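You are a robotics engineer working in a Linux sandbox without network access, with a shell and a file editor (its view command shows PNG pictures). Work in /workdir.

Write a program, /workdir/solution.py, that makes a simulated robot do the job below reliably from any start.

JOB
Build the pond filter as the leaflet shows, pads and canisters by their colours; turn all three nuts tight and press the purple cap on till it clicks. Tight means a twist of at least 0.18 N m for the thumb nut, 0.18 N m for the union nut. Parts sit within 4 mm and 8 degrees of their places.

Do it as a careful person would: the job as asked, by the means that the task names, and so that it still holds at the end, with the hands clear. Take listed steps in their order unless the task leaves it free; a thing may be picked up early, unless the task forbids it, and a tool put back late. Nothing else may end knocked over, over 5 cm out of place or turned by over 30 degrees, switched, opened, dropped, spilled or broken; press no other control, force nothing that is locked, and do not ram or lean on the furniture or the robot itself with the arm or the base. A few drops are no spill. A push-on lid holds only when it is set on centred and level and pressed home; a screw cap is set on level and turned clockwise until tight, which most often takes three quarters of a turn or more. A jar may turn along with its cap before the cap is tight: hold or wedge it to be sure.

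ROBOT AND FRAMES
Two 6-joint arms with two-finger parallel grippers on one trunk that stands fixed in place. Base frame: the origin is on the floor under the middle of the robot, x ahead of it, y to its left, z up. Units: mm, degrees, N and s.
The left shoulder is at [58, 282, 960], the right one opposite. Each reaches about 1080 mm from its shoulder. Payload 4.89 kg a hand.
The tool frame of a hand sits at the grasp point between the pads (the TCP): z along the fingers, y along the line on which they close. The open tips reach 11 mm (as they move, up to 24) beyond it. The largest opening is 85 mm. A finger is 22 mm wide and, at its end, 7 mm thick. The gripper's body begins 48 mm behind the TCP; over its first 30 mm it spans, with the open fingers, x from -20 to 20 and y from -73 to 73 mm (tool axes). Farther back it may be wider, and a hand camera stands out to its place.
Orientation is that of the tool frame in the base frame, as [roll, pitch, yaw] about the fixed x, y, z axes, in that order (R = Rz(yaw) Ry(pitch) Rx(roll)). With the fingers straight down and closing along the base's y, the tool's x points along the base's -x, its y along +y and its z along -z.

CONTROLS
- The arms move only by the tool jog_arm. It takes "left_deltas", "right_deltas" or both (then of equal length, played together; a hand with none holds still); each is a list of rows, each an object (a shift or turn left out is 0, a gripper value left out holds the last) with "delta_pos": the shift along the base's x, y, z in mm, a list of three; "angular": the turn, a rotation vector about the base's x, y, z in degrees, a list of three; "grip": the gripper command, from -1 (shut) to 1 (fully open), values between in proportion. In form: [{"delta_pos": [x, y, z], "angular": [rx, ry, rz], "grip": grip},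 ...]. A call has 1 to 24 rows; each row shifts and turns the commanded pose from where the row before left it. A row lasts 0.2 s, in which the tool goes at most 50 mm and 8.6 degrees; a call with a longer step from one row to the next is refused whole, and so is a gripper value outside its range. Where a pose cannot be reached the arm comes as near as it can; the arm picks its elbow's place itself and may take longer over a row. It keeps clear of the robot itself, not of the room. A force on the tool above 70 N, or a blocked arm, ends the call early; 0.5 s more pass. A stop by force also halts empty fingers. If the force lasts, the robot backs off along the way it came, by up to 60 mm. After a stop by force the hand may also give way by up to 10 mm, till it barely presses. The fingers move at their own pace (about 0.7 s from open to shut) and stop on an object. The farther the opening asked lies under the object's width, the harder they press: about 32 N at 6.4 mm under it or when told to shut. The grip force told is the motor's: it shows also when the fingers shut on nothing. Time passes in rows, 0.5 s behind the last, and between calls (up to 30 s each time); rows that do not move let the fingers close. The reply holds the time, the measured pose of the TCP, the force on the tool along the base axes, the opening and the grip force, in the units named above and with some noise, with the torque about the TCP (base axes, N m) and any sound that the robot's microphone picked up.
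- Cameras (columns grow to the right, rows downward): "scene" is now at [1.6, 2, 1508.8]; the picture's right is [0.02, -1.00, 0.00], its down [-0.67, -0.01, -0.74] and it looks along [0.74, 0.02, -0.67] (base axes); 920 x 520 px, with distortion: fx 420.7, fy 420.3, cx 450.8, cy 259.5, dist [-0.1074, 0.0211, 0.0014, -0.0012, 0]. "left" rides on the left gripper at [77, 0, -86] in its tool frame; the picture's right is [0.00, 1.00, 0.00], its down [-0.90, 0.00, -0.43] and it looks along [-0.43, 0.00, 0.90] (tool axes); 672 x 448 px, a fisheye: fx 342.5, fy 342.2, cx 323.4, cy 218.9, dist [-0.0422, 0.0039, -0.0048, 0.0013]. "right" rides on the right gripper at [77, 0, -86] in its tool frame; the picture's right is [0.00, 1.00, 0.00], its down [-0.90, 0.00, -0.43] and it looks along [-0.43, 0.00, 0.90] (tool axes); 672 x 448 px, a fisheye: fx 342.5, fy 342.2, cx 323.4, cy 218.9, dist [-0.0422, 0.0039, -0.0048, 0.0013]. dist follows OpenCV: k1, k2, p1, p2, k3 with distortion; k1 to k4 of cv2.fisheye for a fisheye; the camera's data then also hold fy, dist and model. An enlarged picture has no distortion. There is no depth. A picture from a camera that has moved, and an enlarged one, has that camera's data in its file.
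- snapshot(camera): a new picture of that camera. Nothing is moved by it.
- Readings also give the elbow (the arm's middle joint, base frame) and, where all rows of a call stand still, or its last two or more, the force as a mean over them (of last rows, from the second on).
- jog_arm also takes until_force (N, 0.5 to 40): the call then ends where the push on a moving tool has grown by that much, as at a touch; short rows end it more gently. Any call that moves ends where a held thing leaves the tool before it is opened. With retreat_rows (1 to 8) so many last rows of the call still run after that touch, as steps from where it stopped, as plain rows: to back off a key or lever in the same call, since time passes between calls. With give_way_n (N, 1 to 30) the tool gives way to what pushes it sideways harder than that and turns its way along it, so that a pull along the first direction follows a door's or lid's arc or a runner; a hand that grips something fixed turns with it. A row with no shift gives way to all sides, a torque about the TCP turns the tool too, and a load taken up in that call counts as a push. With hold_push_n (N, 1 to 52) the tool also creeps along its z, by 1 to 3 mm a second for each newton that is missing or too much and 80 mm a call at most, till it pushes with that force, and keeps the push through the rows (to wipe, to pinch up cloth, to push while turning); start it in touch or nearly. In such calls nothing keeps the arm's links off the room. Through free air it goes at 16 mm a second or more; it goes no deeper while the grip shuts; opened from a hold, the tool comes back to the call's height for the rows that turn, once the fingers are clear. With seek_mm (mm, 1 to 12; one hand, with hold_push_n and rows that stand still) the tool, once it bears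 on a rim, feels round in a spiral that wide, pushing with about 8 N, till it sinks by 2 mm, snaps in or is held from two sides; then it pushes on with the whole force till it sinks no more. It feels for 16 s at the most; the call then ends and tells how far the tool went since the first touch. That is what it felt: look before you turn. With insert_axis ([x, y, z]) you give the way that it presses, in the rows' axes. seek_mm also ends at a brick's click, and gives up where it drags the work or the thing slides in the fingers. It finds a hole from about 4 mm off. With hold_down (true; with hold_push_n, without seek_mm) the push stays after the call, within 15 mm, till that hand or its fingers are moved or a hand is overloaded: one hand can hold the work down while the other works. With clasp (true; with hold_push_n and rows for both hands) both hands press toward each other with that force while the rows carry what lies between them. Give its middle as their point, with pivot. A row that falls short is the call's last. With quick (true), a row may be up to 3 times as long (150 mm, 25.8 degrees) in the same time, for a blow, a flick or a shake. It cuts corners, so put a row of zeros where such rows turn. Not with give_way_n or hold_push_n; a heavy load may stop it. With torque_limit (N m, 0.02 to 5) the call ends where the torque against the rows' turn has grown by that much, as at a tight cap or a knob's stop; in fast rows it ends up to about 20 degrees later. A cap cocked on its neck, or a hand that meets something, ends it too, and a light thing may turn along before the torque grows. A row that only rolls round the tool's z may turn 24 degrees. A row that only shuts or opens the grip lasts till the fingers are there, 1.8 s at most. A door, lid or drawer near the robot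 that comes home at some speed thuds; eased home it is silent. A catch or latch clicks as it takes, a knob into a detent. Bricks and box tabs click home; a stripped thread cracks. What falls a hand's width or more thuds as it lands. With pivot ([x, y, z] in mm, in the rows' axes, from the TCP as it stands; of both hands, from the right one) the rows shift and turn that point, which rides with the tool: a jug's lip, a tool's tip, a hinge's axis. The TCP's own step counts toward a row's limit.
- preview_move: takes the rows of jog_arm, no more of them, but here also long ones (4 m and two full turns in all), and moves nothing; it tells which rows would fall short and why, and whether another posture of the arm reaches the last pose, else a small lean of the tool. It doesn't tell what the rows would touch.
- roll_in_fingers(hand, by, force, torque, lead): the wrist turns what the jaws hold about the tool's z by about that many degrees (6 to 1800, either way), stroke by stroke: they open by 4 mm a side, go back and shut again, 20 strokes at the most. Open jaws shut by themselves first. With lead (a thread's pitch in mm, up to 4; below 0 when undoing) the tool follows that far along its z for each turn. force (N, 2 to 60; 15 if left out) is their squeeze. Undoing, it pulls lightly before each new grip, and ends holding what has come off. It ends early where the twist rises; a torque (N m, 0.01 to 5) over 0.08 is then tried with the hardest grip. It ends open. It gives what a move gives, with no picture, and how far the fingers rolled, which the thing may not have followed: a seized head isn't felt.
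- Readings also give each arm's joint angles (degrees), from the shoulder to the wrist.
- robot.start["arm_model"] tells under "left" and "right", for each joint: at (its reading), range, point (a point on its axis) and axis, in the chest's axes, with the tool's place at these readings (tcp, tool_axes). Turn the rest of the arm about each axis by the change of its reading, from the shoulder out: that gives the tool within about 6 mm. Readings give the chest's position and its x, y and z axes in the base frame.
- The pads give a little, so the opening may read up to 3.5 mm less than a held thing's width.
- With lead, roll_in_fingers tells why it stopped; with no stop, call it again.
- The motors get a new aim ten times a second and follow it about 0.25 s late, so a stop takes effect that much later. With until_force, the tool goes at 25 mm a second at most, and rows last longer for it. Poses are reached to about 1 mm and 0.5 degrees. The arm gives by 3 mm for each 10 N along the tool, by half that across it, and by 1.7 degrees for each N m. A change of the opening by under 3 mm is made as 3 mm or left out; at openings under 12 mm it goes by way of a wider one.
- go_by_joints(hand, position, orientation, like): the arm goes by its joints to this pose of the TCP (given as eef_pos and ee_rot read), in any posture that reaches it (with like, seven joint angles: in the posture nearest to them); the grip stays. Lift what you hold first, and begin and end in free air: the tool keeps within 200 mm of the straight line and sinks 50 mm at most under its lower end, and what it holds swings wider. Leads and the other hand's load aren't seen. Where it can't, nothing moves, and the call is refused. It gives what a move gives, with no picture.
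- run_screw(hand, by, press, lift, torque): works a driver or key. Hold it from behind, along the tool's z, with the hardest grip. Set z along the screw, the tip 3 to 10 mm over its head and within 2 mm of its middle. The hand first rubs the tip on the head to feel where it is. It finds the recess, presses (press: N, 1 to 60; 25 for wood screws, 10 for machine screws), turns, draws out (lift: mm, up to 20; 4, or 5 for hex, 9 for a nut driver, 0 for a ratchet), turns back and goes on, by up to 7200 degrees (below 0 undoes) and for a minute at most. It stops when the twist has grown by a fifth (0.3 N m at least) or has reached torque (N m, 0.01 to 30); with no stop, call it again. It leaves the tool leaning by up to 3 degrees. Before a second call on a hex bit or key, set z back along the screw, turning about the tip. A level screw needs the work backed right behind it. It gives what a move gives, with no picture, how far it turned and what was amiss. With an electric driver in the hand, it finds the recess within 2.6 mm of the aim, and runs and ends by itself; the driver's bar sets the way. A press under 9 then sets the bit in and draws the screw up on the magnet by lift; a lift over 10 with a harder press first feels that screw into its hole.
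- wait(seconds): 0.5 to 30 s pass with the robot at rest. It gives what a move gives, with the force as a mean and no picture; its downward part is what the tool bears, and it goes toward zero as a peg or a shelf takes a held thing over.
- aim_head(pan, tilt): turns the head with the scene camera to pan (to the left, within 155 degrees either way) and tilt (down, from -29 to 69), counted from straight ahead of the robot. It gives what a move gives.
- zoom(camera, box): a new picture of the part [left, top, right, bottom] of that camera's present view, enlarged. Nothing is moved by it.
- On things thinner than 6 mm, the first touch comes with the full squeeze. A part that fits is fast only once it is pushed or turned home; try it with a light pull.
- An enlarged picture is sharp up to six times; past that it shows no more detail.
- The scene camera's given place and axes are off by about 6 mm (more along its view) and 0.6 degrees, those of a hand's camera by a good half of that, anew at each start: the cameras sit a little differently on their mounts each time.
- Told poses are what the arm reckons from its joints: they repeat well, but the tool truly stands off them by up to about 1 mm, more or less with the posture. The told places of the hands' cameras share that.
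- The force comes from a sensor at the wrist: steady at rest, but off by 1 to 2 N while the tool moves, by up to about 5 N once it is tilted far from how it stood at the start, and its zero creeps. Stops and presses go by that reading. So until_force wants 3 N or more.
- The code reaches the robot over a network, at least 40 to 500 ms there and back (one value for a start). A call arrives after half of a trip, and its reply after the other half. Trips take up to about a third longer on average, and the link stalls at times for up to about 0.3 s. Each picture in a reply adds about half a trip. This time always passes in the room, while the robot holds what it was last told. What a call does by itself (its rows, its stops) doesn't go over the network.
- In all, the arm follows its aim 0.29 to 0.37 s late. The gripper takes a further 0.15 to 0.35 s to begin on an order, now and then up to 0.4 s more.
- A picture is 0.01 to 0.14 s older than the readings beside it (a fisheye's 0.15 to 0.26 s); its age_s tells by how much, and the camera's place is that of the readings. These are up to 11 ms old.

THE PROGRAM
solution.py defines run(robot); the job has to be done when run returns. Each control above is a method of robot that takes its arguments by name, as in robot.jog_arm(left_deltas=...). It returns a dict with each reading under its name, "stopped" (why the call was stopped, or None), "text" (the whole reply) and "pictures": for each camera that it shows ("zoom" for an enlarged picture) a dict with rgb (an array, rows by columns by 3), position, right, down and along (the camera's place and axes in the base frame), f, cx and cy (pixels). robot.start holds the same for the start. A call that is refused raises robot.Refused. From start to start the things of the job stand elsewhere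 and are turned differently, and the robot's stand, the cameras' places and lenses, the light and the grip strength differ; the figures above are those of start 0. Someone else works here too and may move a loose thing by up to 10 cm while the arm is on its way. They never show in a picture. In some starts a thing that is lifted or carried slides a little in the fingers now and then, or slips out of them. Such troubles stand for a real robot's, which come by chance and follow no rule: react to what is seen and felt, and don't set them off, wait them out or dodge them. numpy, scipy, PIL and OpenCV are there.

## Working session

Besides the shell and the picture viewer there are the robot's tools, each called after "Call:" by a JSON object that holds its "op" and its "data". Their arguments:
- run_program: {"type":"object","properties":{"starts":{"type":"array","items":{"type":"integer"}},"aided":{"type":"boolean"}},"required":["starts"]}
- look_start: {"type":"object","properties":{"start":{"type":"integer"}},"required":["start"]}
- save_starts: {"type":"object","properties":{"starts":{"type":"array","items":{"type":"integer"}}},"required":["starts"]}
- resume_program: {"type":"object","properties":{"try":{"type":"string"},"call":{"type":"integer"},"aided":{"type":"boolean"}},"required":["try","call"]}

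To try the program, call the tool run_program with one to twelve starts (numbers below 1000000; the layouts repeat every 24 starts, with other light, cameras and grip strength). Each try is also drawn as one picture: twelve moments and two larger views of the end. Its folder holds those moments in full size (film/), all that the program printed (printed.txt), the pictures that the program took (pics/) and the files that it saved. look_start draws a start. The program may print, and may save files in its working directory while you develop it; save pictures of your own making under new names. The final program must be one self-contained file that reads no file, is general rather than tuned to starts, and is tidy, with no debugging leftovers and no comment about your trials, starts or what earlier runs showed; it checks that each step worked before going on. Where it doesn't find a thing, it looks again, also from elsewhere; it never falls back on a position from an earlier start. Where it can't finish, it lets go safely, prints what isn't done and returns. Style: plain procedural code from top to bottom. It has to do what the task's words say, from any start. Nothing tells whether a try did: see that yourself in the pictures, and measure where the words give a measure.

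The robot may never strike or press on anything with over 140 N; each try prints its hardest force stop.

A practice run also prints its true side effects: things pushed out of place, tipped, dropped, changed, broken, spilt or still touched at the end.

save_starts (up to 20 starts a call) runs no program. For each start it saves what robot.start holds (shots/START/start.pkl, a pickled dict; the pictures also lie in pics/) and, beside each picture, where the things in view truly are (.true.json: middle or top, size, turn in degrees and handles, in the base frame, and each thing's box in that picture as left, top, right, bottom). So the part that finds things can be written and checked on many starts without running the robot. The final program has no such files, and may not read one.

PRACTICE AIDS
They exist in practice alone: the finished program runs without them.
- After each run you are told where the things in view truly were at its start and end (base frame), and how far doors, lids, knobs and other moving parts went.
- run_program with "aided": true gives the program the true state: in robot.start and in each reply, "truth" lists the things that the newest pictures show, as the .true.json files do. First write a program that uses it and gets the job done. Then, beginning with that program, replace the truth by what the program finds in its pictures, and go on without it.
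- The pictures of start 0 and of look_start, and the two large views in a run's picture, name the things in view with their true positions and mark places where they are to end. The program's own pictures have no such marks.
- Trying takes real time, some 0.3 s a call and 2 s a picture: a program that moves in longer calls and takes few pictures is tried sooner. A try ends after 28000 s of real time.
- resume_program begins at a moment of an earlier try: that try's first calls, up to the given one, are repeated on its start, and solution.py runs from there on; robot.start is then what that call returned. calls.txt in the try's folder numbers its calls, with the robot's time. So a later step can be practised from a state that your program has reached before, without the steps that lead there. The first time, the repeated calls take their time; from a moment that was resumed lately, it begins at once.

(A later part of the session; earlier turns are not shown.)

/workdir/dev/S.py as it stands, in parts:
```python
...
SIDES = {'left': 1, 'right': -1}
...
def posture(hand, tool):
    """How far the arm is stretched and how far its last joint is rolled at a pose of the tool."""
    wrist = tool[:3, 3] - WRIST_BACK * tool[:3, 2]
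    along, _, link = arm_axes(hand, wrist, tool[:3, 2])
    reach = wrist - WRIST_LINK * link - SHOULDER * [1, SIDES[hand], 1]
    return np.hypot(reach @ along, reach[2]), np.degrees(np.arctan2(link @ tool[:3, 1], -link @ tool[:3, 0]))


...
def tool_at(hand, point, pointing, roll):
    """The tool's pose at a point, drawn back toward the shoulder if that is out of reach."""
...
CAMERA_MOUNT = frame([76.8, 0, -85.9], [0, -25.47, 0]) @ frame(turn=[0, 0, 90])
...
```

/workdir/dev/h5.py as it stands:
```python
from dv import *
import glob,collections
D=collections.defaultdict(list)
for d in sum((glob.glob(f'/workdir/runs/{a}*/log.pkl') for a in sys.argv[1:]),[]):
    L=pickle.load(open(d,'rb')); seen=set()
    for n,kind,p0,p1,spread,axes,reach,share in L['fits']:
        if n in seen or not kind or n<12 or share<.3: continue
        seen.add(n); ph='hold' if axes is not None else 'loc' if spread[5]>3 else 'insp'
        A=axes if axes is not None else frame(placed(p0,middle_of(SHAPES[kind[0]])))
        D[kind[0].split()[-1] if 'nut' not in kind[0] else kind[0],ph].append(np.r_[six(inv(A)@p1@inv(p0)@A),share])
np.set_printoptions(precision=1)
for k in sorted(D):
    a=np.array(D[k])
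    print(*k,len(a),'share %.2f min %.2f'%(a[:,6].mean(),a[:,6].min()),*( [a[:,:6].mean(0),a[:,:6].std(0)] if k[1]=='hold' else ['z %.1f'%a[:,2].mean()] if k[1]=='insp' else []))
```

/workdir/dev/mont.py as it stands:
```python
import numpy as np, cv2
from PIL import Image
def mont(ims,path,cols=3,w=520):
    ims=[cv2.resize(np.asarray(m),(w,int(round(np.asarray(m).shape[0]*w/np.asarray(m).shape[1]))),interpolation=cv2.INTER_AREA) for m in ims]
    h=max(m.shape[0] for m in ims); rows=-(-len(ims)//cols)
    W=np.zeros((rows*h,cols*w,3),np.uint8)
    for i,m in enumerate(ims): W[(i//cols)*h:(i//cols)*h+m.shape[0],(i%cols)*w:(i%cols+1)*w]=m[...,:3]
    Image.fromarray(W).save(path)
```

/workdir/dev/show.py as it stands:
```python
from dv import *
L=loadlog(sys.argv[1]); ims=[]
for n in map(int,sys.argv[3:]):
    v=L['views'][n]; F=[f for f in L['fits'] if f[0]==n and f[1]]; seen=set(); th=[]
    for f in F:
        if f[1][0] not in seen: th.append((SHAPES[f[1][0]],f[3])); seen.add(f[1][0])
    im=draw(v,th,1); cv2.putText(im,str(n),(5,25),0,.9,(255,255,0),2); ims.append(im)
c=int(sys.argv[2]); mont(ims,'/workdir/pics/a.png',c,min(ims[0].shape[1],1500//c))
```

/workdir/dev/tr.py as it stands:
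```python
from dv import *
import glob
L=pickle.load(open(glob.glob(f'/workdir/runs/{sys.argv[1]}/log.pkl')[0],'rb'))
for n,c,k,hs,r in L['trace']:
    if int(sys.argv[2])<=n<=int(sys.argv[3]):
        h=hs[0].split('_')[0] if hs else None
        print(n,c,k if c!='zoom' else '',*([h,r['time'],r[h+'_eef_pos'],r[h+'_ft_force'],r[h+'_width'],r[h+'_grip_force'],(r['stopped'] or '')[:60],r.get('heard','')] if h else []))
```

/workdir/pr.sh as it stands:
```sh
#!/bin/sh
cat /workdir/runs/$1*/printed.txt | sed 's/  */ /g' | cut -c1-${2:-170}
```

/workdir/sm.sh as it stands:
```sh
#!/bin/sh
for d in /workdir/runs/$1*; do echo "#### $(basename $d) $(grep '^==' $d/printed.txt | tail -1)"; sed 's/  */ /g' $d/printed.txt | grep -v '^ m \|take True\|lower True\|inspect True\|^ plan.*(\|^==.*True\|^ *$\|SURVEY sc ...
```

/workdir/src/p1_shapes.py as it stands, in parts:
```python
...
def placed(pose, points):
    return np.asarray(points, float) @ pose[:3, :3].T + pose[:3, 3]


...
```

```bash
cd /workdir; ./sm.sh 023 150 16
```

```text
#### 023_start10 == plate (0, -59, 6) False  call 152  t=393
calibrated 0.896 [889.9 149.6 739.6 0. 0. -0. ] [-0.4 0.2 2.3 0. -0.1 -0.2] [ 0.1 0.7 -0.6 -0.1 -0. 0.1]
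 lower False [-0.4 -0. 3.4] [-0.5, 0.0, 1.2] True 9.9 call 57
 lower False [-0.1 0.6 58.8] [-1.0, -0.4, -0.8] True 9.9 call 62
 lower False [-2.3 -0.5 59.9] [-3.2, -0.3, 1.2] True 9.9 call 67
 lower False [-0.4 -0.7 59.5] [-2.3, 0.5, 1.8] True 9.9 call 72
 lower False [ 0.9 -1. 62. ] [0.7, -0.2, 0.9] True 9.9 call 77
 lower False [-0.5 0.5 60. ] [-1.0, -0.2, 0.6] True 9.9 call 82
 put False 9.9 call 82
 SURVEY scene 26 21 missing [] 12s lying ['thumb nut', 'thumb nut']
 !! 98 stopped in row 15 (left hand): the held thing left the tool; the commanded pose is now the measured one []
 put False 0.0 call 98
 SURVEY scene 30 21 missing [] 13s lying ['thumb nut', 'thumb nut']
 plan plate [1128. -612. 740.] None 0.1s
 SURVEY scene 33 21 missing [] 13s lying ['thumb nut', 'thumb nut']
 plan plate [1128. -612. 740.] None 0.1s
 SURVEY scene 36 21 missing [] 12s lying ['thumb nut', 'thumb nut']
#### 023_start11 == green pad (0, -9, 6) False  call 171  t=534
calibrated 0.895 [890.2 99.7 740.2 0. -0. -0. ] [ 7.8 0.6 -6. -0.1 0. -0.2] [ 1.5 1.1 2. -0.3 -0.2 0.2]
 lower False [ 0.2 0.2 55.6] [-0.2, -0.1, -0.7] True 10.1 call 42
 !! 88 stopped in row 9 (left hand): the held thing left the tool; the commanded pose is now the measured one []
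 put False 5.1 call 88
 SURVEY scene 27 19 missing [] 15s lying ['sleeve', 'lamp', 'thumb nut', 'thumb nut']
 SURVEY scene 31 19 missing [] 15s lying ['sleeve', 'lamp', 'thumb nut', 'thumb nut']
 take False green pad ('left', 1, -20) 85.0 0.0 call 101
 SURVEY scene 35 19 missing [] 14s lying ['sleeve', 'lamp', 'thumb nut', 'thumb nut']
 take False green pad ('left', 1, -20) 85.0 0.1 call 108
 SURVEY scene 39 19 missing [] 14s lying ['sleeve', 'lamp', 'thumb nut', 'thumb nut']
 take False green pad ('left', 1, -20) 85.0 0.2 call 115
 SURVEY scene 43 19 missing [] 15s lying ['sleeve', 'thumb nut', 'thumb nut']
 take False green pad ('left', 1, -20) 85.0 0.0 call 122
 SURVEY scene 47 19 missing [] 15s lying ['sleeve', 'thumb nut', 'thumb nut']
 take False green pad ('left', 1, -20) 85.0 0.1 call 129
 SURVEY scene 51 19 missing [] 16s lying ['sleeve', 'lamp', 'thumb nut', 'thumb nut']
#### 023_start12 == cap (0, -92, 32.6) True  call 461  t=1186
calibrated 0.908 [890.1 99.9 739.8 0. 0. 0. ] [-1. 0.3 0.6 0. 0.2 -0.1] [ 1.9 1.3 -2.5 -0.1 0.2 0.3]
 TWIST 0.43 right 18 lean 10
 TWIST 0.35 left 22 lean 0
 TWIST 0.78 left 22 lean 0
 SURVEY scene 76 4 missing [] 4s lying []
 take False cap ('right', 0, -30) 85.2 0.0 call 437
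 ~ 457 snap
The pond filter is built.
#### 023_start5 == cap (0, -92, 32.6) True  call 446  t=1156
calibrated 0.908 [890. -0.2 740. 0. -0. 0. ] [-0.2 -1.2 5.4 0. -0.1 0.3] [ 0.7 1.4 2.5 -0. -0.2 -0.1]
 SURVEY scene 20 21 missing [] 13s lying ['thumb nut', 'thumb nut']
 take False plate ('left', 0, -20) 84.7 0.0 call 51
 SURVEY scene 24 21 missing [] 12s lying ['thumb nut', 'thumb nut']
 take False plate ('left', 0, -20) 84.7 0.0 call 57
 TWIST 0.38 right 22 lean 0
 TWIST 0.47 left 22 lean 0
 TWIST 0.76 left 22 lean 0
 ~ 442 snap
The pond filter is built.
#### 023_start6 == cap (0, -92, 32.6) True  call 463  t=1291
calibrated 0.892 [889.9 49.2 739.9 0. 0. -0.1] [ 0.2 0.4 1.5 0.2 0. -0.4] [ 3.2 0.7 5.4 -0.3 -0.2 0. ]
 lower False [ 0.2 -0.3 56.2] [-2.1, -0.1, 1.3] True 10.0 call 42
 TWIST 0.45 right 22 lean 0
 TWIST 0.34 left 22 lean 0
 TWIST 0.43 left 22 lean 0
 SURVEY scene 77 4 missing [] 4s lying []
 take False cap ('right', 0, -20) 84.8 0.2 call 440
 ~ 459 snap
The pond filter is built.
#### 023_start7 == cap (0, -92, 32.6) True  call 467  t=1141
calibrated 0.910 [890.3 -0.4 740. -0. 0. -0. ] [ 2.2 -0.3 -2.8 0. -0. -0. ] [ 0.1 0.7 -1.5 0.2 0.3 0.1]
 SURVEY scene 50 11 missing [] 11s lying ['thumb nut', 'thumb nut']
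 take False lid ('left', 1, -20) 84.8 0.1 call 210
 TWIST 0.37 right 22 lean 0
 TWIST 0.40 left 22 lean 0
 TWIST 0.42 left 22 lean 0
 ~ 463 snap
The pond filter is built.
#### 023_start8 == cap (0, -92, 32.6) True  call 452  t=1235
calibrated 0.870 [890.2 49.7 739.6 0. 0. -0.1] [ 0.2 1.2 5.2 0.4 -0.2 -0.1] [ 0.5 -0.6 -8.4 -0.3 -0.2 0. ]
 SURVEY scene 12 21 missing ['union nut'] 14s lying ['thumb nut', 'thumb nut']
 SURVEY left 15 0 missing ['union nut'] 0s lying []
 SURVEY left 16 0 missing ['union nut'] 0s lying []
 SURVEY left 17 0 missing ['union nut'] 0s lying []
 SURVEY left 18 0 missing ['union nut'] 0s lying []
 SURVEY right 19 1 missing [] 0s lying []
 TWIST 0.43 right 22 lean 0
 TWIST 0.34 left 22 lean 0
 TWIST 0.39 left 22 lean 0
 ~ 448 snap
The pond filter is built.
#### 023_start9 == plate (0, -59, 6) False  call 174  t=491
calibrated 0.901 [890.1 99.8 740.1 -0. -0. -0.1] [ 3.9 -1.6 1.6 -0.3 0.4 0.2] [ 1.2 0.3 0.2 0. -0.2 0.2]
 SURVEY scene 12 21 missing ['plate rack'] 21s lying ['thumb nut', 'thumb nut']
 SURVEY left 15 1 missing [] 1s lying []
 SURVEY scene 18 21 missing ['plate rack'] 15s lying ['thumb nut', 'thumb nut']
 SURVEY left 21 1 missing [] 1s lying []
 take False plate ('left', 0, -5) 85.1 0.1 call 40
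 plan plate [ 902. -232. 740.] None 0.2s
 SURVEY scene 23 20 missing ['plate rack', 'plate'] 15s lying ['thumb nut', 'thumb nut']
 SURVEY left 26 2 missing [] 1s lying []
 take False plate ('left', 0, -5) 85.1 0.1 call 48
 SURVEY scene 31 21 missing [] 12s lying ['thumb nut', 'thumb nut']
 take False plate ('left', 0, -10) 85.1 0.1 call 69
 lower False [ 0.5 1.4 58.5] [-0.1, 0.3, -0.1] True 9.9 call 81
 lower False [-0.5 -0.2 58.4] [-0.5, 0.4, 0.5] True 9.9 call 86
 lower False [-1.8 -0.6 58.7] [-3.2, 0.7, 1.9] True 9.9 call 91
 lower False [-0.4 1. 3.2] [-0.7, 0.7, 2.0] True 9.9 call 96
```

```bash
cd /workdir; ./pr.sh 023_start9 120 | sed -n '10,75p' | awk '!/^ m/ || ++k%2==1' | head -52; echo; ./pr.sh 023_start10 120 | sed -n '17,62p' | awk '!/^ m/ || ++k%2==1'
```

```text
 plan plate [ 924. -243. 740.] ('11.5', ('right', 0, -30), True, [890.0, 141.0, 746.0]) 0.1s
 m 17 plate [-3. -5. -0. -0. 0. -3.8] 0.44 TRUE[-3.2 1. 5.9] y-98 t3
 SURVEY scene 18 21 missing ['plate rack'] 15s lying ['thumb nut', 'thumb nut']
 SURVEY left 21 1 missing [] 1s lying []
 take False plate ('left', 0, -5) 85.1 0.1 call 40
 plan plate [838. 529. 740.] ('3.8', ('left', 0, -5), True, [890.0, 141.0, 746.0]) 0.2s
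 plan plate [ 902. -232. 740.] None 0.2s
 m 22 plate [-3.9 -4. 0. -0. -0. 1.6] 0.49 TRUE[-2.4 0. 5.9] y-98 t3
 SURVEY scene 23 20 missing ['plate rack', 'plate'] 15s lying ['thumb nut', 'thumb nut']
 SURVEY left 26 2 missing [] 1s lying []
 take False plate ('left', 0, -5) 85.1 0.1 call 48
 plan plate [838. 529. 740.] ('3.8', ('left', 0, -5), True, [890.0, 141.0, 746.0]) 0.1s
 plan plate [825. 476. 746.] ('3.8', ('left', 0, -5), True, [890.0, 141.0, 746.0]) 0.1s
 m 27 plate [ 1.3 1.9 0. 3.2 -0.5 0.2] 0.84 TRUE[ 0.1 0.1 -0.1] y-98 t3
 take True plate ('left', 0, -5) 9.9 39.5 call 55
 m 28 plate [ 0.1 0. -0.5 0.5 0.7 -0. ] 0.93 TRUE[ 1.1 -0.6 -1.2] y-90 t0
 lower True [ 0. -0. 1.5] [0.8, 0.3, 7.0] False 9.9 call 60
 m 29 plate [ 0. 0.1 0.2 0.1 -0.2 0.2] 0.96 TRUE[ 0.9 -0. -0.3] y-90 t0
 inspect True plate [-0. 0.2 0.2] 0.3 TRUE[ 0.9 0.2 -0.1] y-90 t0
== plate (0, 41, 6) True call 63 t=181
 plan plate [838. 529. 740.] ('4.1', ('left', 0, -10), True, [890.0, 41.0, 746.0]) 0.2s
 m 30 plate [-3.2 -4.3 0. -0. -0. 1.5] 0.48 TRUE[-3. 0.3 5.9] y-98 t3
 SURVEY scene 31 21 missing [] 12s lying ['thumb nut', 'thumb nut']
 take False plate ('left', 0, -10) 85.1 0.1 call 69
 plan plate [831. 524. 746.] ('4.1', ('left', 0, -10), True, [890.0, 41.0, 746.0]) 0.2s
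 m 34 plate [ 1.3 1.4 0. 3.3 -0.6 0.1] 0.76 TRUE[-0.2 -0.7 -0.1] y-98 t3
 take True plate ('left', 0, -10) 9.9 40.2 call 76
 m 35 plate [ 1.5 0. 0.2 -0.1 0.4 -0. ] 0.81 TRUE[ 1.2 -0.6 -2.5] y-90 t0
 lower False [ 0.5 1.4 58.5] [-0.1, 0.3, -0.1] True 9.9 call 81
 m 36 plate [ 0.2 -0. 0. 0. 0.7 0.1] 0.83 TRUE[ 1.4 -0.5 -2.7] y-90 t0
 lower False [-0.5 -0.2 58.4] [-0.5, 0.4, 0.5] True 9.9 call 86
 m 37 plate [ 0. 0. -0.1 -0. 0.4 0. ] 0.81 TRUE[ 1.9 -0.3 -2.5] y-90 t0
 lower False [-1.8 -0.6 58.7] [-3.2, 0.7, 1.9] True 9.9 call 91
 m 38 plate [ 0.1 -0. -0. 0. -0. 0. ] 0.82 TRUE[ 2.1 -0.8 -1.9] y-90 t0
 lower False [-0.4 1. 3.2] [-0.7, 0.7, 2.0] True 9.9 call 96
 m 39 plate [-0. -0. -0.1 -0.2 0.4 -0. ] 0.83 TRUE[ 1.5 -0.2 -2.2] y-90 t1
 lower False [-1.7 -0.5 58.7] [-3.4, 0.4, 2.2] True 9.9 call 101
 m 40 plate [ 0. -0. -0. 0. 0.2 0. ] 0.87 TRUE[ 2.5 0.2 -2.5] y-90 t0
 lower False [-0.8 -0.7 3.1] [-0.7, 0.3, 2.3] True 9.9 call 106
 put False 9.9 call 106
 SURVEY scene 41 21 missing [] 11s lying ['thumb nut', 'thumb nut']
 plan plate [828. 520. 746.] ('4.1', ('left', 0, -10), True, [890.0, 41.0, 746.0]) 0.2s
 m 44 plate [ 1.5 3.6 0. -0. -0.1 -3.6] 0.47 TRUE[ 1.1 -0.1 -0.1] y-98 t9
 SURVEY scene 45 21 missing [] 14s lying ['thumb nut', 'thumb nut']
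 take False plate ('left', 0, -10) 85.1 0.0 call 120
 plan plate [828. 519. 746.] ('4.1', ('left', 0, -10), True, [890.0, 41.0, 746.0]) 0.2s
 m 48 plate [ 2. 4.3 0. 1.3 -0.3 -4.5] 0.45 TRUE[ 0.7 -0.8 -0.1] y-98 t9
 SURVEY scene 49 21 missing [] 15s lying ['thumb nut', 'thumb nut']
 take False plate ('left', 0, -10) 85.1 0.0 call 126
 plan plate [836. 524. 740.] ('4.1', ('left', 0, -10), True, [890.0, 41.0, 746.0]) 0.2s
 m 52 plate [ 1.6 -1.4 0. -0. 0. -4.2] 0.43 TRUE[-6.5 0.6 5.9] y-98 t9

 m 18 plate [-0.2 0.1 1. 0.8 -0.2 0. ] 0.94 TRUE[ 0.7 -0.4 -0.2] y-90 t0
 inspect True plate [-0.3 -0.3 0.1] 0.5 TRUE[ 0.1 -0.6 0.4] y-90 t0
== plate (0, 41, 6) True call 45 t=123
 plan plate [853. 598. 746.] ('3.8', ('left', 0, -5), True, [890.0, 91.0, 746.0]) 0.2s
 m 19 plate [1.1 2.1 0. 3.2 0.6 0.3] 0.76 TRUE[0.4 0.1 0.4] y-74 t3
 take True plate ('left', 0, -5) 9.9 44.6 call 52
 m 20 plate [ 2.1 -0.1 -0.4 -0. 1.9 -0. ] 0.95 TRUE[ 3.4 -0.5 -3.2] y-90 t0
 lower False [-0.4 -0. 3.4] [-0.5, 0.0, 1.2] True 9.9 call 57
 m 21 plate [ 1.4 0. -1. 0.2 2. 0. ] 0.93 TRUE[ 3.8 -0.1 -4.2] y-90 t0
 lower False [-0.1 0.6 58.8] [-1.0, -0.4, -0.8] True 9.9 call 62
 m 22 plate [0.4 0. 0.2 0.1 1.8 0. ] 0.95 TRUE[ 3.1 -0.2 -3. ] y-90 t0
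 lower False [-2.3 -0.5 59.9] [-3.2, -0.3, 1.2] True 9.9 call 67
 m 23 plate [ 0.7 -0. -0.3 -0.1 1.4 -0. ] 0.94 TRUE[ 4. -0.2 -3.8] y-90 t0
 lower False [-0.4 -0.7 59.5] [-2.3, 0.5, 1.8] True 9.9 call 72
 m 24 plate [-0.8 0. -0.5 -0.1 3.1 -0. ] 0.93 TRUE[ 3.8 0.1 -3.5] y-90 t0
 lower False [ 0.9 -1. 62. ] [0.7, -0.2, 0.9] True 9.9 call 77
 m 25 plate [-0.6 -0. -1.6 -0. 1.9 -0. ] 0.93 TRUE[ 3.7 -0.2 -4.8] y-90 t0
 lower False [-0.5 0.5 60. ] [-1.0, -0.2, 0.6] True 9.9 call 82
 put False 9.9 call 82
 SURVEY scene 26 21 missing [] 12s lying ['thumb nut', 'thumb nut']
 plan plate [852. 592. 746.] ('3.8', ('left', 0, -5), True, [890.0, 91.0, 746.0]) 0.2s
 m 29 plate [ 1.6 4. 0. 0.6 0.8 -3.2] 0.50 TRUE[1. 0.5 0.4] y-74 t9
 take True plate ('left', 0, -5) 9.9 44.5 call 97
 !! 98 stopped in row 15 (left hand): the held thing left the tool; the commanded pose is now the measured one []
 put False 0.0 call 98
 SURVEY scene 30 21 missing [] 13s lying ['thumb nut', 'thumb nut']
 plan plate [1128. -612. 740.] None 0.1s
 SURVEY scene 33 21 missing [] 13s lying ['thumb nut', 'thumb nut']
 plan plate [1128. -612. 740.] None 0.1s
 SURVEY scene 36 21 missing [] 12s lying ['thumb nut', 'thumb nut']
 plan plate [1128. -612. 740.] None 0.1s
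 SURVEY scene 39 21 missing [] 14s lying ['thumb nut', 'thumb nut']
 plan plate [ 917. -141. 740.] None 0.2s
 SURVEY scene 42 20 missing ['plate'] 14s lying ['thumb nut', 'thumb nut']
 SURVEY left 45 0 missing ['plate'] 5s lying []
 SURVEY left 46 0 missing ['plate'] 0s lying []
 SURVEY left 47 0 missing ['plate'] 1s lying []
 SURVEY left 48 0 missing ['plate'] 5s lying []
```

```bash
cd /workdir/dev; python tr.py 023_start10 94 99; python tr.py 023_start11 84 89; ./../pr.sh 022_start1 | grep -n '!!'; grep -h "^ *\(88\|87\)\b" ../runs/023_start11/calls.txt | cut -c1-1500; ls ../runs/023_start11/film; python show.py 023_start10 3 17 20 21 29 30 31
```

```text
94 jog_arm {} left 225.5 [852.9, 595.6, 875.8] [0.1, 0.2, 0.2] 24.4 0.0  
95 jog_arm {'until_force': 6} left 228.1 [853.4, 594.8, 833.8] [0.0, 0.7, 0.7] 24.4 0.1  
96 jog_arm {} left 229.6 [853.4, 594.8, 833.9] [0.0, 0.8, 1.0] 9.9 44.6  
97 jog_arm {} left 231.0 [853.0, 595.0, 874.1] [0.2, 0.3, 0.0] 9.9 44.5  
98 jog_arm {} left 235.1 [886.1, 117.4, 940.8] [-0.2, 0.7, 0.0] 0.0 36.1 stopped in row 15 (left hand): the held thing left the tool; 
99 jog_arm {} left 237.3 [886.2, 117.5, 1001.2] [0.8, 0.1, -0.2] 8.1 0.1  
84 jog_arm {} left 194.1 [931.4, 292.2, 877.0] [0.1, 0.1, 0.0] 24.6 0.1  
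85 jog_arm {'until_force': 6} left 196.8 [931.8, 292.0, 829.8] [-0.2, 0.0, 0.0] 24.6 0.0  
86 jog_arm {} left 198.2 [931.8, 292.0, 829.7] [0.0, 0.1, -0.1] 6.6 20.2  
87 jog_arm {} left 199.5 [931.9, 292.1, 869.9] [0.1, 0.2, -0.7] 6.6 20.7  
88 jog_arm {} left 201.8 [887.7, 91.8, 936.7] [0.0, 0.2, -0.2] 5.1 0.1 stopped in row 9 (left hand): the held thing left the tool;  
89 jog_arm {} left 203.9 [887.6, 91.6, 996.5] [0.5, 0.0, -0.5] 13.3 0.1  
129: !! 171 stopped in row 5 (left hand): the held thing left the tool; the commanded pose is now the measured one []
87 199.5 s jog_arm
88 201.8 s jog_arm
00_0s.png
01_20s.png
02_48s.png
03_76s.png
04_106s.png
05_126s.png
06_160s.png
07_190s.png
08_262s.png
09_347s.png
10_469s.png
11_535s.png
```

View /workdir/pics/a.png

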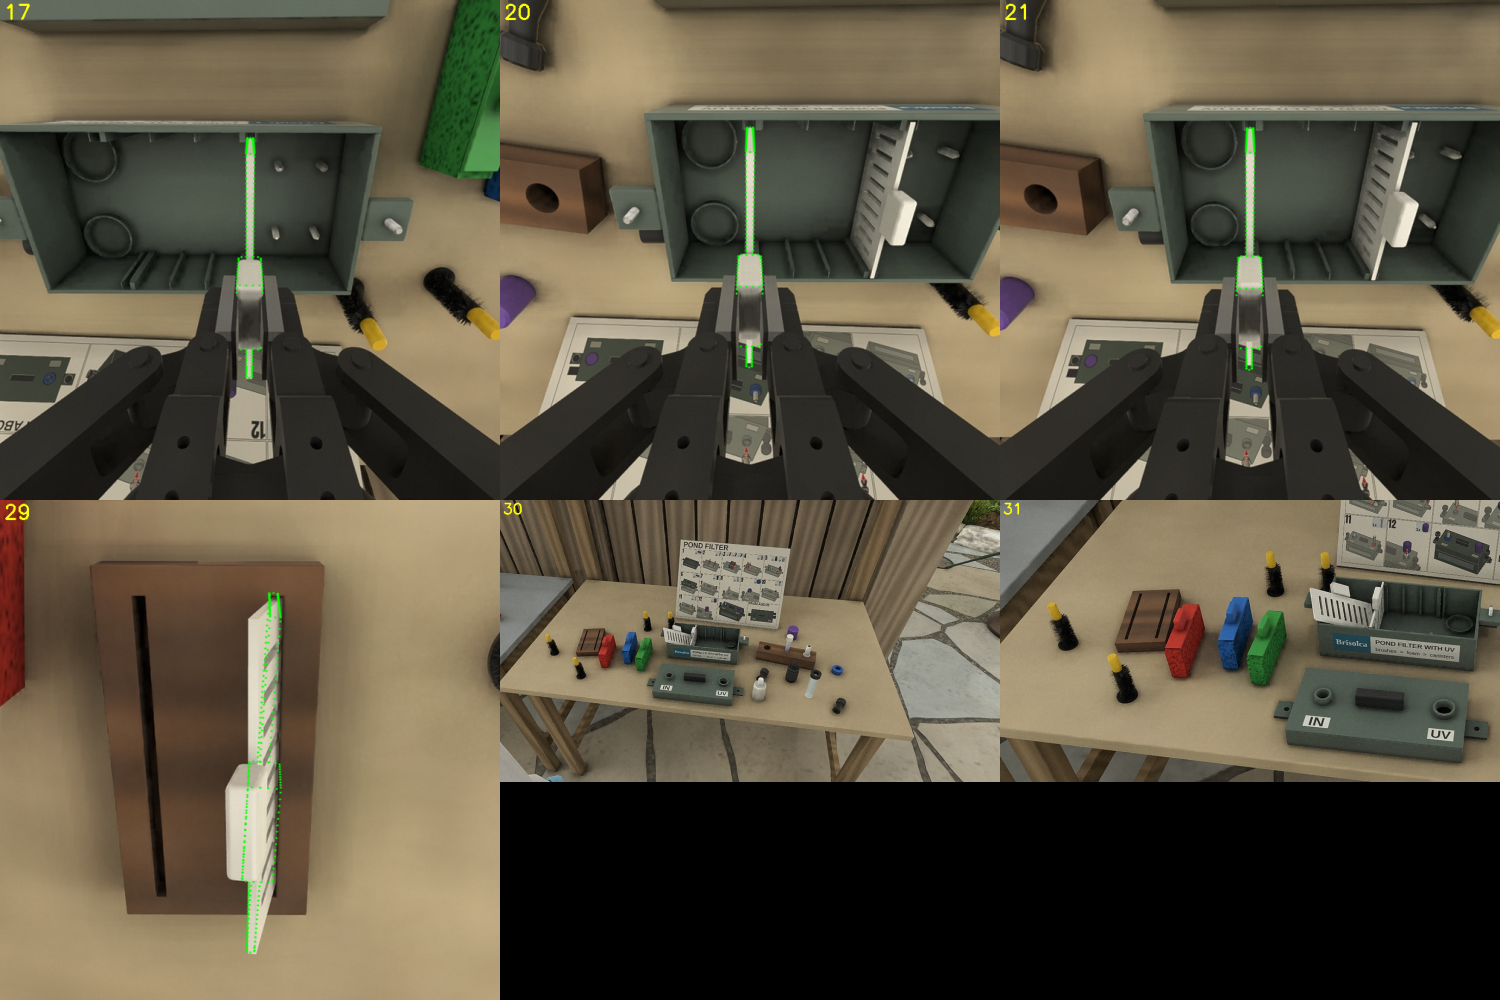

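```bash
cd /workdir/dev; export OPENBLAS_NUM_THREADS=1; python h5.py 023 | grep -v insp; python - <<'EOF'
from dv import *
for hand,side in SIDES.items():
    for roll in range(-150,151,15):
        T=tool_at(hand,[570,510*side,1170],[.5,-.8*side,-1],roll)
        q=placed(inv(T@CAMERA_MOUNT),[[890,0,840],[890,150,840]])
        a=np.degrees(np.arctan2(q[:,:2],q[:,2:]))
        if abs(a[0,0])<15 and abs(a[0,1])<15: print(hand,roll,a.ravel(),posture(hand,T))
import json,glob
for s in range(20):
    t=json.load(open(glob.glob(f'/workdir/shots/{s}/pics/*scene.true.json')[0]))['things']
    c=np.array([x['centre'] for x in t]); print(s,[x['centre'][1] for x in t if 'lid' in x['name']],c.min(0)[:2],c.max(0)[:2],end=' | ')
EOF
cd ..; ./pr.sh 023_start5 120 | grep -B3 -A0 "take False" | head -12; ./pr.sh 023_start5 120 | sed -n '19,34p'
```

```text
brush hold 20 share 0.83 min 0.75 [ 0.1 -0.   0.2  0.1  0.  -0. ] [0.3 0.1 0.2 0.3 0.3 0.1]
brush loc 20 share 0.81 min 0.76
canister hold 10 share 0.86 min 0.82 [ 0.2 -0.   0.1  0.1  0.2 -0. ] [0.4 0.  0.3 0.1 0.2 0. ]
canister loc 10 share 0.72 min 0.69
cap hold 5 share 0.90 min 0.84 [-0.3 -0.   0.3 -0.1 -0.   0. ] [0.4 0.  0.5 0.1 0.2 0. ]
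cap loc 7 share 0.82 min 0.78
lamp hold 5 share 0.87 min 0.82 [ 0.3  0.  -0.1  0.   0.3 -0. ] [0.1 0.  0.2 0.2 0.4 0. ]
lamp loc 5 share 0.97 min 0.96
lid hold 5 share 0.88 min 0.83 [ 0.5 -0.1 -0.2 -0.  -0.1 -0. ] [0.2 0.1 0.3 0.3 0.2 0.1]
lid loc 6 share 0.89 min 0.88
pad hold 16 share 0.92 min 0.81 [ 0.4 -0.   0.5  0.  -0.1 -0. ] [0.5 0.1 0.5 0.2 0.5 0.1]
pad loc 17 share 0.93 min 0.90
plate hold 28 share 0.91 min 0.81 [ 0.1 -0.  -0.2  0.1  0.5 -0. ] [0.5 0.  0.2 0.2 0.4 0.1]
plate loc 32 share 0.63 min 0.39
sleeve hold 5 share 0.93 min 0.91 [ 0.2 -0.   0.   0.1  0.2 -0. ] [0.3 0.  0.2 0.3 0.2 0.1]
sleeve loc 5 share 0.92 min 0.90
tail hold 5 share 0.81 min 0.80 [ 0.3  0.  -0.1 -0.1  0.2  0. ] [0.2 0.  0.2 0.1 0.2 0. ]
tail loc 5 share 0.67 min 0.65
thumb nut hold 16 share 0.84 min 0.57 [ 0.2  0.   0.2 -0.1 -0.4  0.1] [0.4 0.1 0.4 0.3 0.5 0.3]
thumb nut loc 16 share 0.78 min 0.72
union nut hold 5 share 0.88 min 0.86 [-0.  -0.   0.1 -0.   0.1  0. ] [0.2 0.  0.2 0.1 0.1 0. ]
union nut loc 5 share 0.90 min 0.87
left 45 [-14.13 -12.1   -5.76  -8.15] (np.float64(545.7519552363532), np.float64(45.0))
left 60 [-11.49  -8.84  -2.78  -7.09] (np.float64(545.7519552363532), np.float64(59.99999999999999))
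left 75 [-8.23 -6.37  0.36 -6.79] (np.float64(545.7519552363532), np.float64(75.0))
left 90 [-4.52 -4.79  3.47 -7.26] (np.float64(545.7519552363532), np.float64(90.0))
left 105 [-0.57 -4.17  6.39 -8.49] (np.float64(545.7519552363532), np.float64(105.00000000000001))
left 120 [  3.42  -4.52   8.95 -10.41] (np.float64(545.7519552363532), np.float64(119.99999999999999))
left 135 [  7.22  -5.83  11.   -12.93] (np.float64(545.7519552363532), np.float64(135.0))
left 150 [ 10.63  -8.06  12.4  -15.9 ] (np.float64(545.7519552363532), np.float64(150.0))
right -150 [-10.63  -8.06  -9.36  -2.3 ] (np.float64(545.7519552363532), np.float64(-150.0))
right -135 [-7.22 -5.83 -4.48 -0.63] (np.float64(545.7519552363532), np.float64(-135.0))
right -120 [-3.42 -4.52  0.64 -0.17] (np.float64(545.7519552363532), np.float64(-119.99999999999999))
right -105 [ 0.57 -4.17  5.73 -0.93] (np.float64(545.7519552363532), np.float64(-105.00000000000001))
right -90 [ 4.52 -4.79 10.51 -2.9 ] (np.float64(545.7519552363532), np.float64(-90.0))
right -75 [ 8.23 -6.37 14.73 -6.05] (np.float64(545.7519552363532), np.float64(-75.0))
right -60 [ 11.49  -8.84  18.19 -10.25] (np.float64(545.7519552363532), np.float64(-59.99999999999999))
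right -45 [ 14.13 -12.1   20.69 -15.31] (np.float64(545.7519552363532), np.float64(-45.0))
0 [0.0] [ 667. -406.] [992. 510.] | 1 [63.0] [ 666. -283.] [958. 544.] | 2 [83.0] [ 667. -454.] [1021.  521.] | 3 [46.0] [ 711. -459.] [1044.  511.] | 4 [101.0] [ 702. -285.] [954. 672.] | 5 [6.0] [ 634. -445.] [1008.  475.] | 6 [68.0] [ 664. -451.] [980. 497.] | 7 [1.0] [ 660. -413.] [1029.  434.] | 8 [24.0] [ 633. -375.] [1045.  520.] | 9 [84.0] [ 682. -281.] [954. 623.] | 10 [153.0] [ 690. -211.] [993. 687.] | 11 [114.0] [ 653. -338.] [967. 525.] | 12 [82.0] [ 674. -313.] [983. 639.] | 13 [99.0] [ 648. -372.] [967. 663.] | 14 [93.0] [ 645. -279.] [1051.  590.] | 15 [51.0] [ 658. -361.] [953. 541.] | 16 [93.0] [ 649. -364.] [1004.  620.] | 17 [135.0] [ 664. -418.] [1042.  620.] | 18 [169.0] [ 636. -335.] [981. 614.] | 19 [72.0] [ 629. -441.] [1049.  509.] |  m 19 plate [-0.1 -0.3 0. 0.8 -0.2 -2.5] 0.46 TRUE[1.8 1.1 0. ] y-111 t3
 m 19 plate [-0.1 -0.3 0. 0.8 -0.2 -2.5] 0.45 TRUE[1.8 1.1 0. ] y-111 t3
 SURVEY scene 20 21 missing [] 13s lying ['thumb nut', 'thumb nut']
 take False plate ('left', 0, -20) 84.7 0.0 call 51
--
 m 23 plate [ 0.1 -0.7 0. 0.8 0.1 -3. ] 0.47 TRUE[ 2.1 1.3 -0. ] y-111 t3
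 m 23 plate [ 0.1 -0.7 0. 0.8 0.2 -3. ] 0.48 TRUE[ 2.2 1.3 -0. ] y-111 t3
 SURVEY scene 24 21 missing [] 12s lying ['thumb nut', 'thumb nut']
 take False plate ('left', 0, -20) 84.7 0.0 call 57
== plate (0, 41, 6) True call 45 t=126
 plan plate [907. 474. 746.] ('6.5', ('left', 0, -20), True, [890.0, -59.0, 746.0]) 0.1s
 m 19 plate [-0.1 -0.3 0. 0.8 -0.2 -2.5] 0.46 TRUE[1.8 1.1 0. ] y-111 t3
 m 19 plate [-0.1 -0.3 0. 0.8 -0.2 -2.5] 0.45 TRUE[1.8 1.1 0. ] y-111 t3
 SURVEY scene 20 21 missing [] 13s lying ['thumb nut', 'thumb nut']
 take False plate ('left', 0, -20) 84.7 0.0 call 51
 plan plate [907. 474. 746.] ('6.5', ('left', 0, -20), True, [890.0, -59.0, 746.0]) 0.2s
 m 23 plate [ 0.1 -0.7 0. 0.8 0.1 -3. ] 0.47 TRUE[ 2.1 1.3 -0. ] y-111 t3
 m 23 plate [ 0.1 -0.7 0. 0.8 0.2 -3. ] 0.48 TRUE[ 2.2 1.3 -0. ] y-111 t3
 SURVEY scene 24 21 missing [] 12s lying ['thumb nut', 'thumb nut']
 take False plate ('left', 0, -20) 84.7 0.0 call 57
 plan plate [907. 474. 746.] ('6.5', ('left', 0, -20), True, [890.0, -59.0, 746.0]) 0.1s
 m 27 plate [ 1.6 0.8 0. 2.8 -1.8 -0. ] 0.79 TRUE[ 0.7 -0.2 -0. ] y-111 t3
 m 27 plate [ 1.6 0.8 0. 2.8 -1.8 -0. ] 0.79 TRUE[ 0.7 -0.2 -0. ] y-111 t3
 take True plate ('left', 0, -20) 10.1 41.6 call 64
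 m 28 plate [-0.6 -0. -0.5 0.3 1.2 -0. ] 0.94 TRUE[ 0.1 -0.4 -0.1] y-91 t1
```

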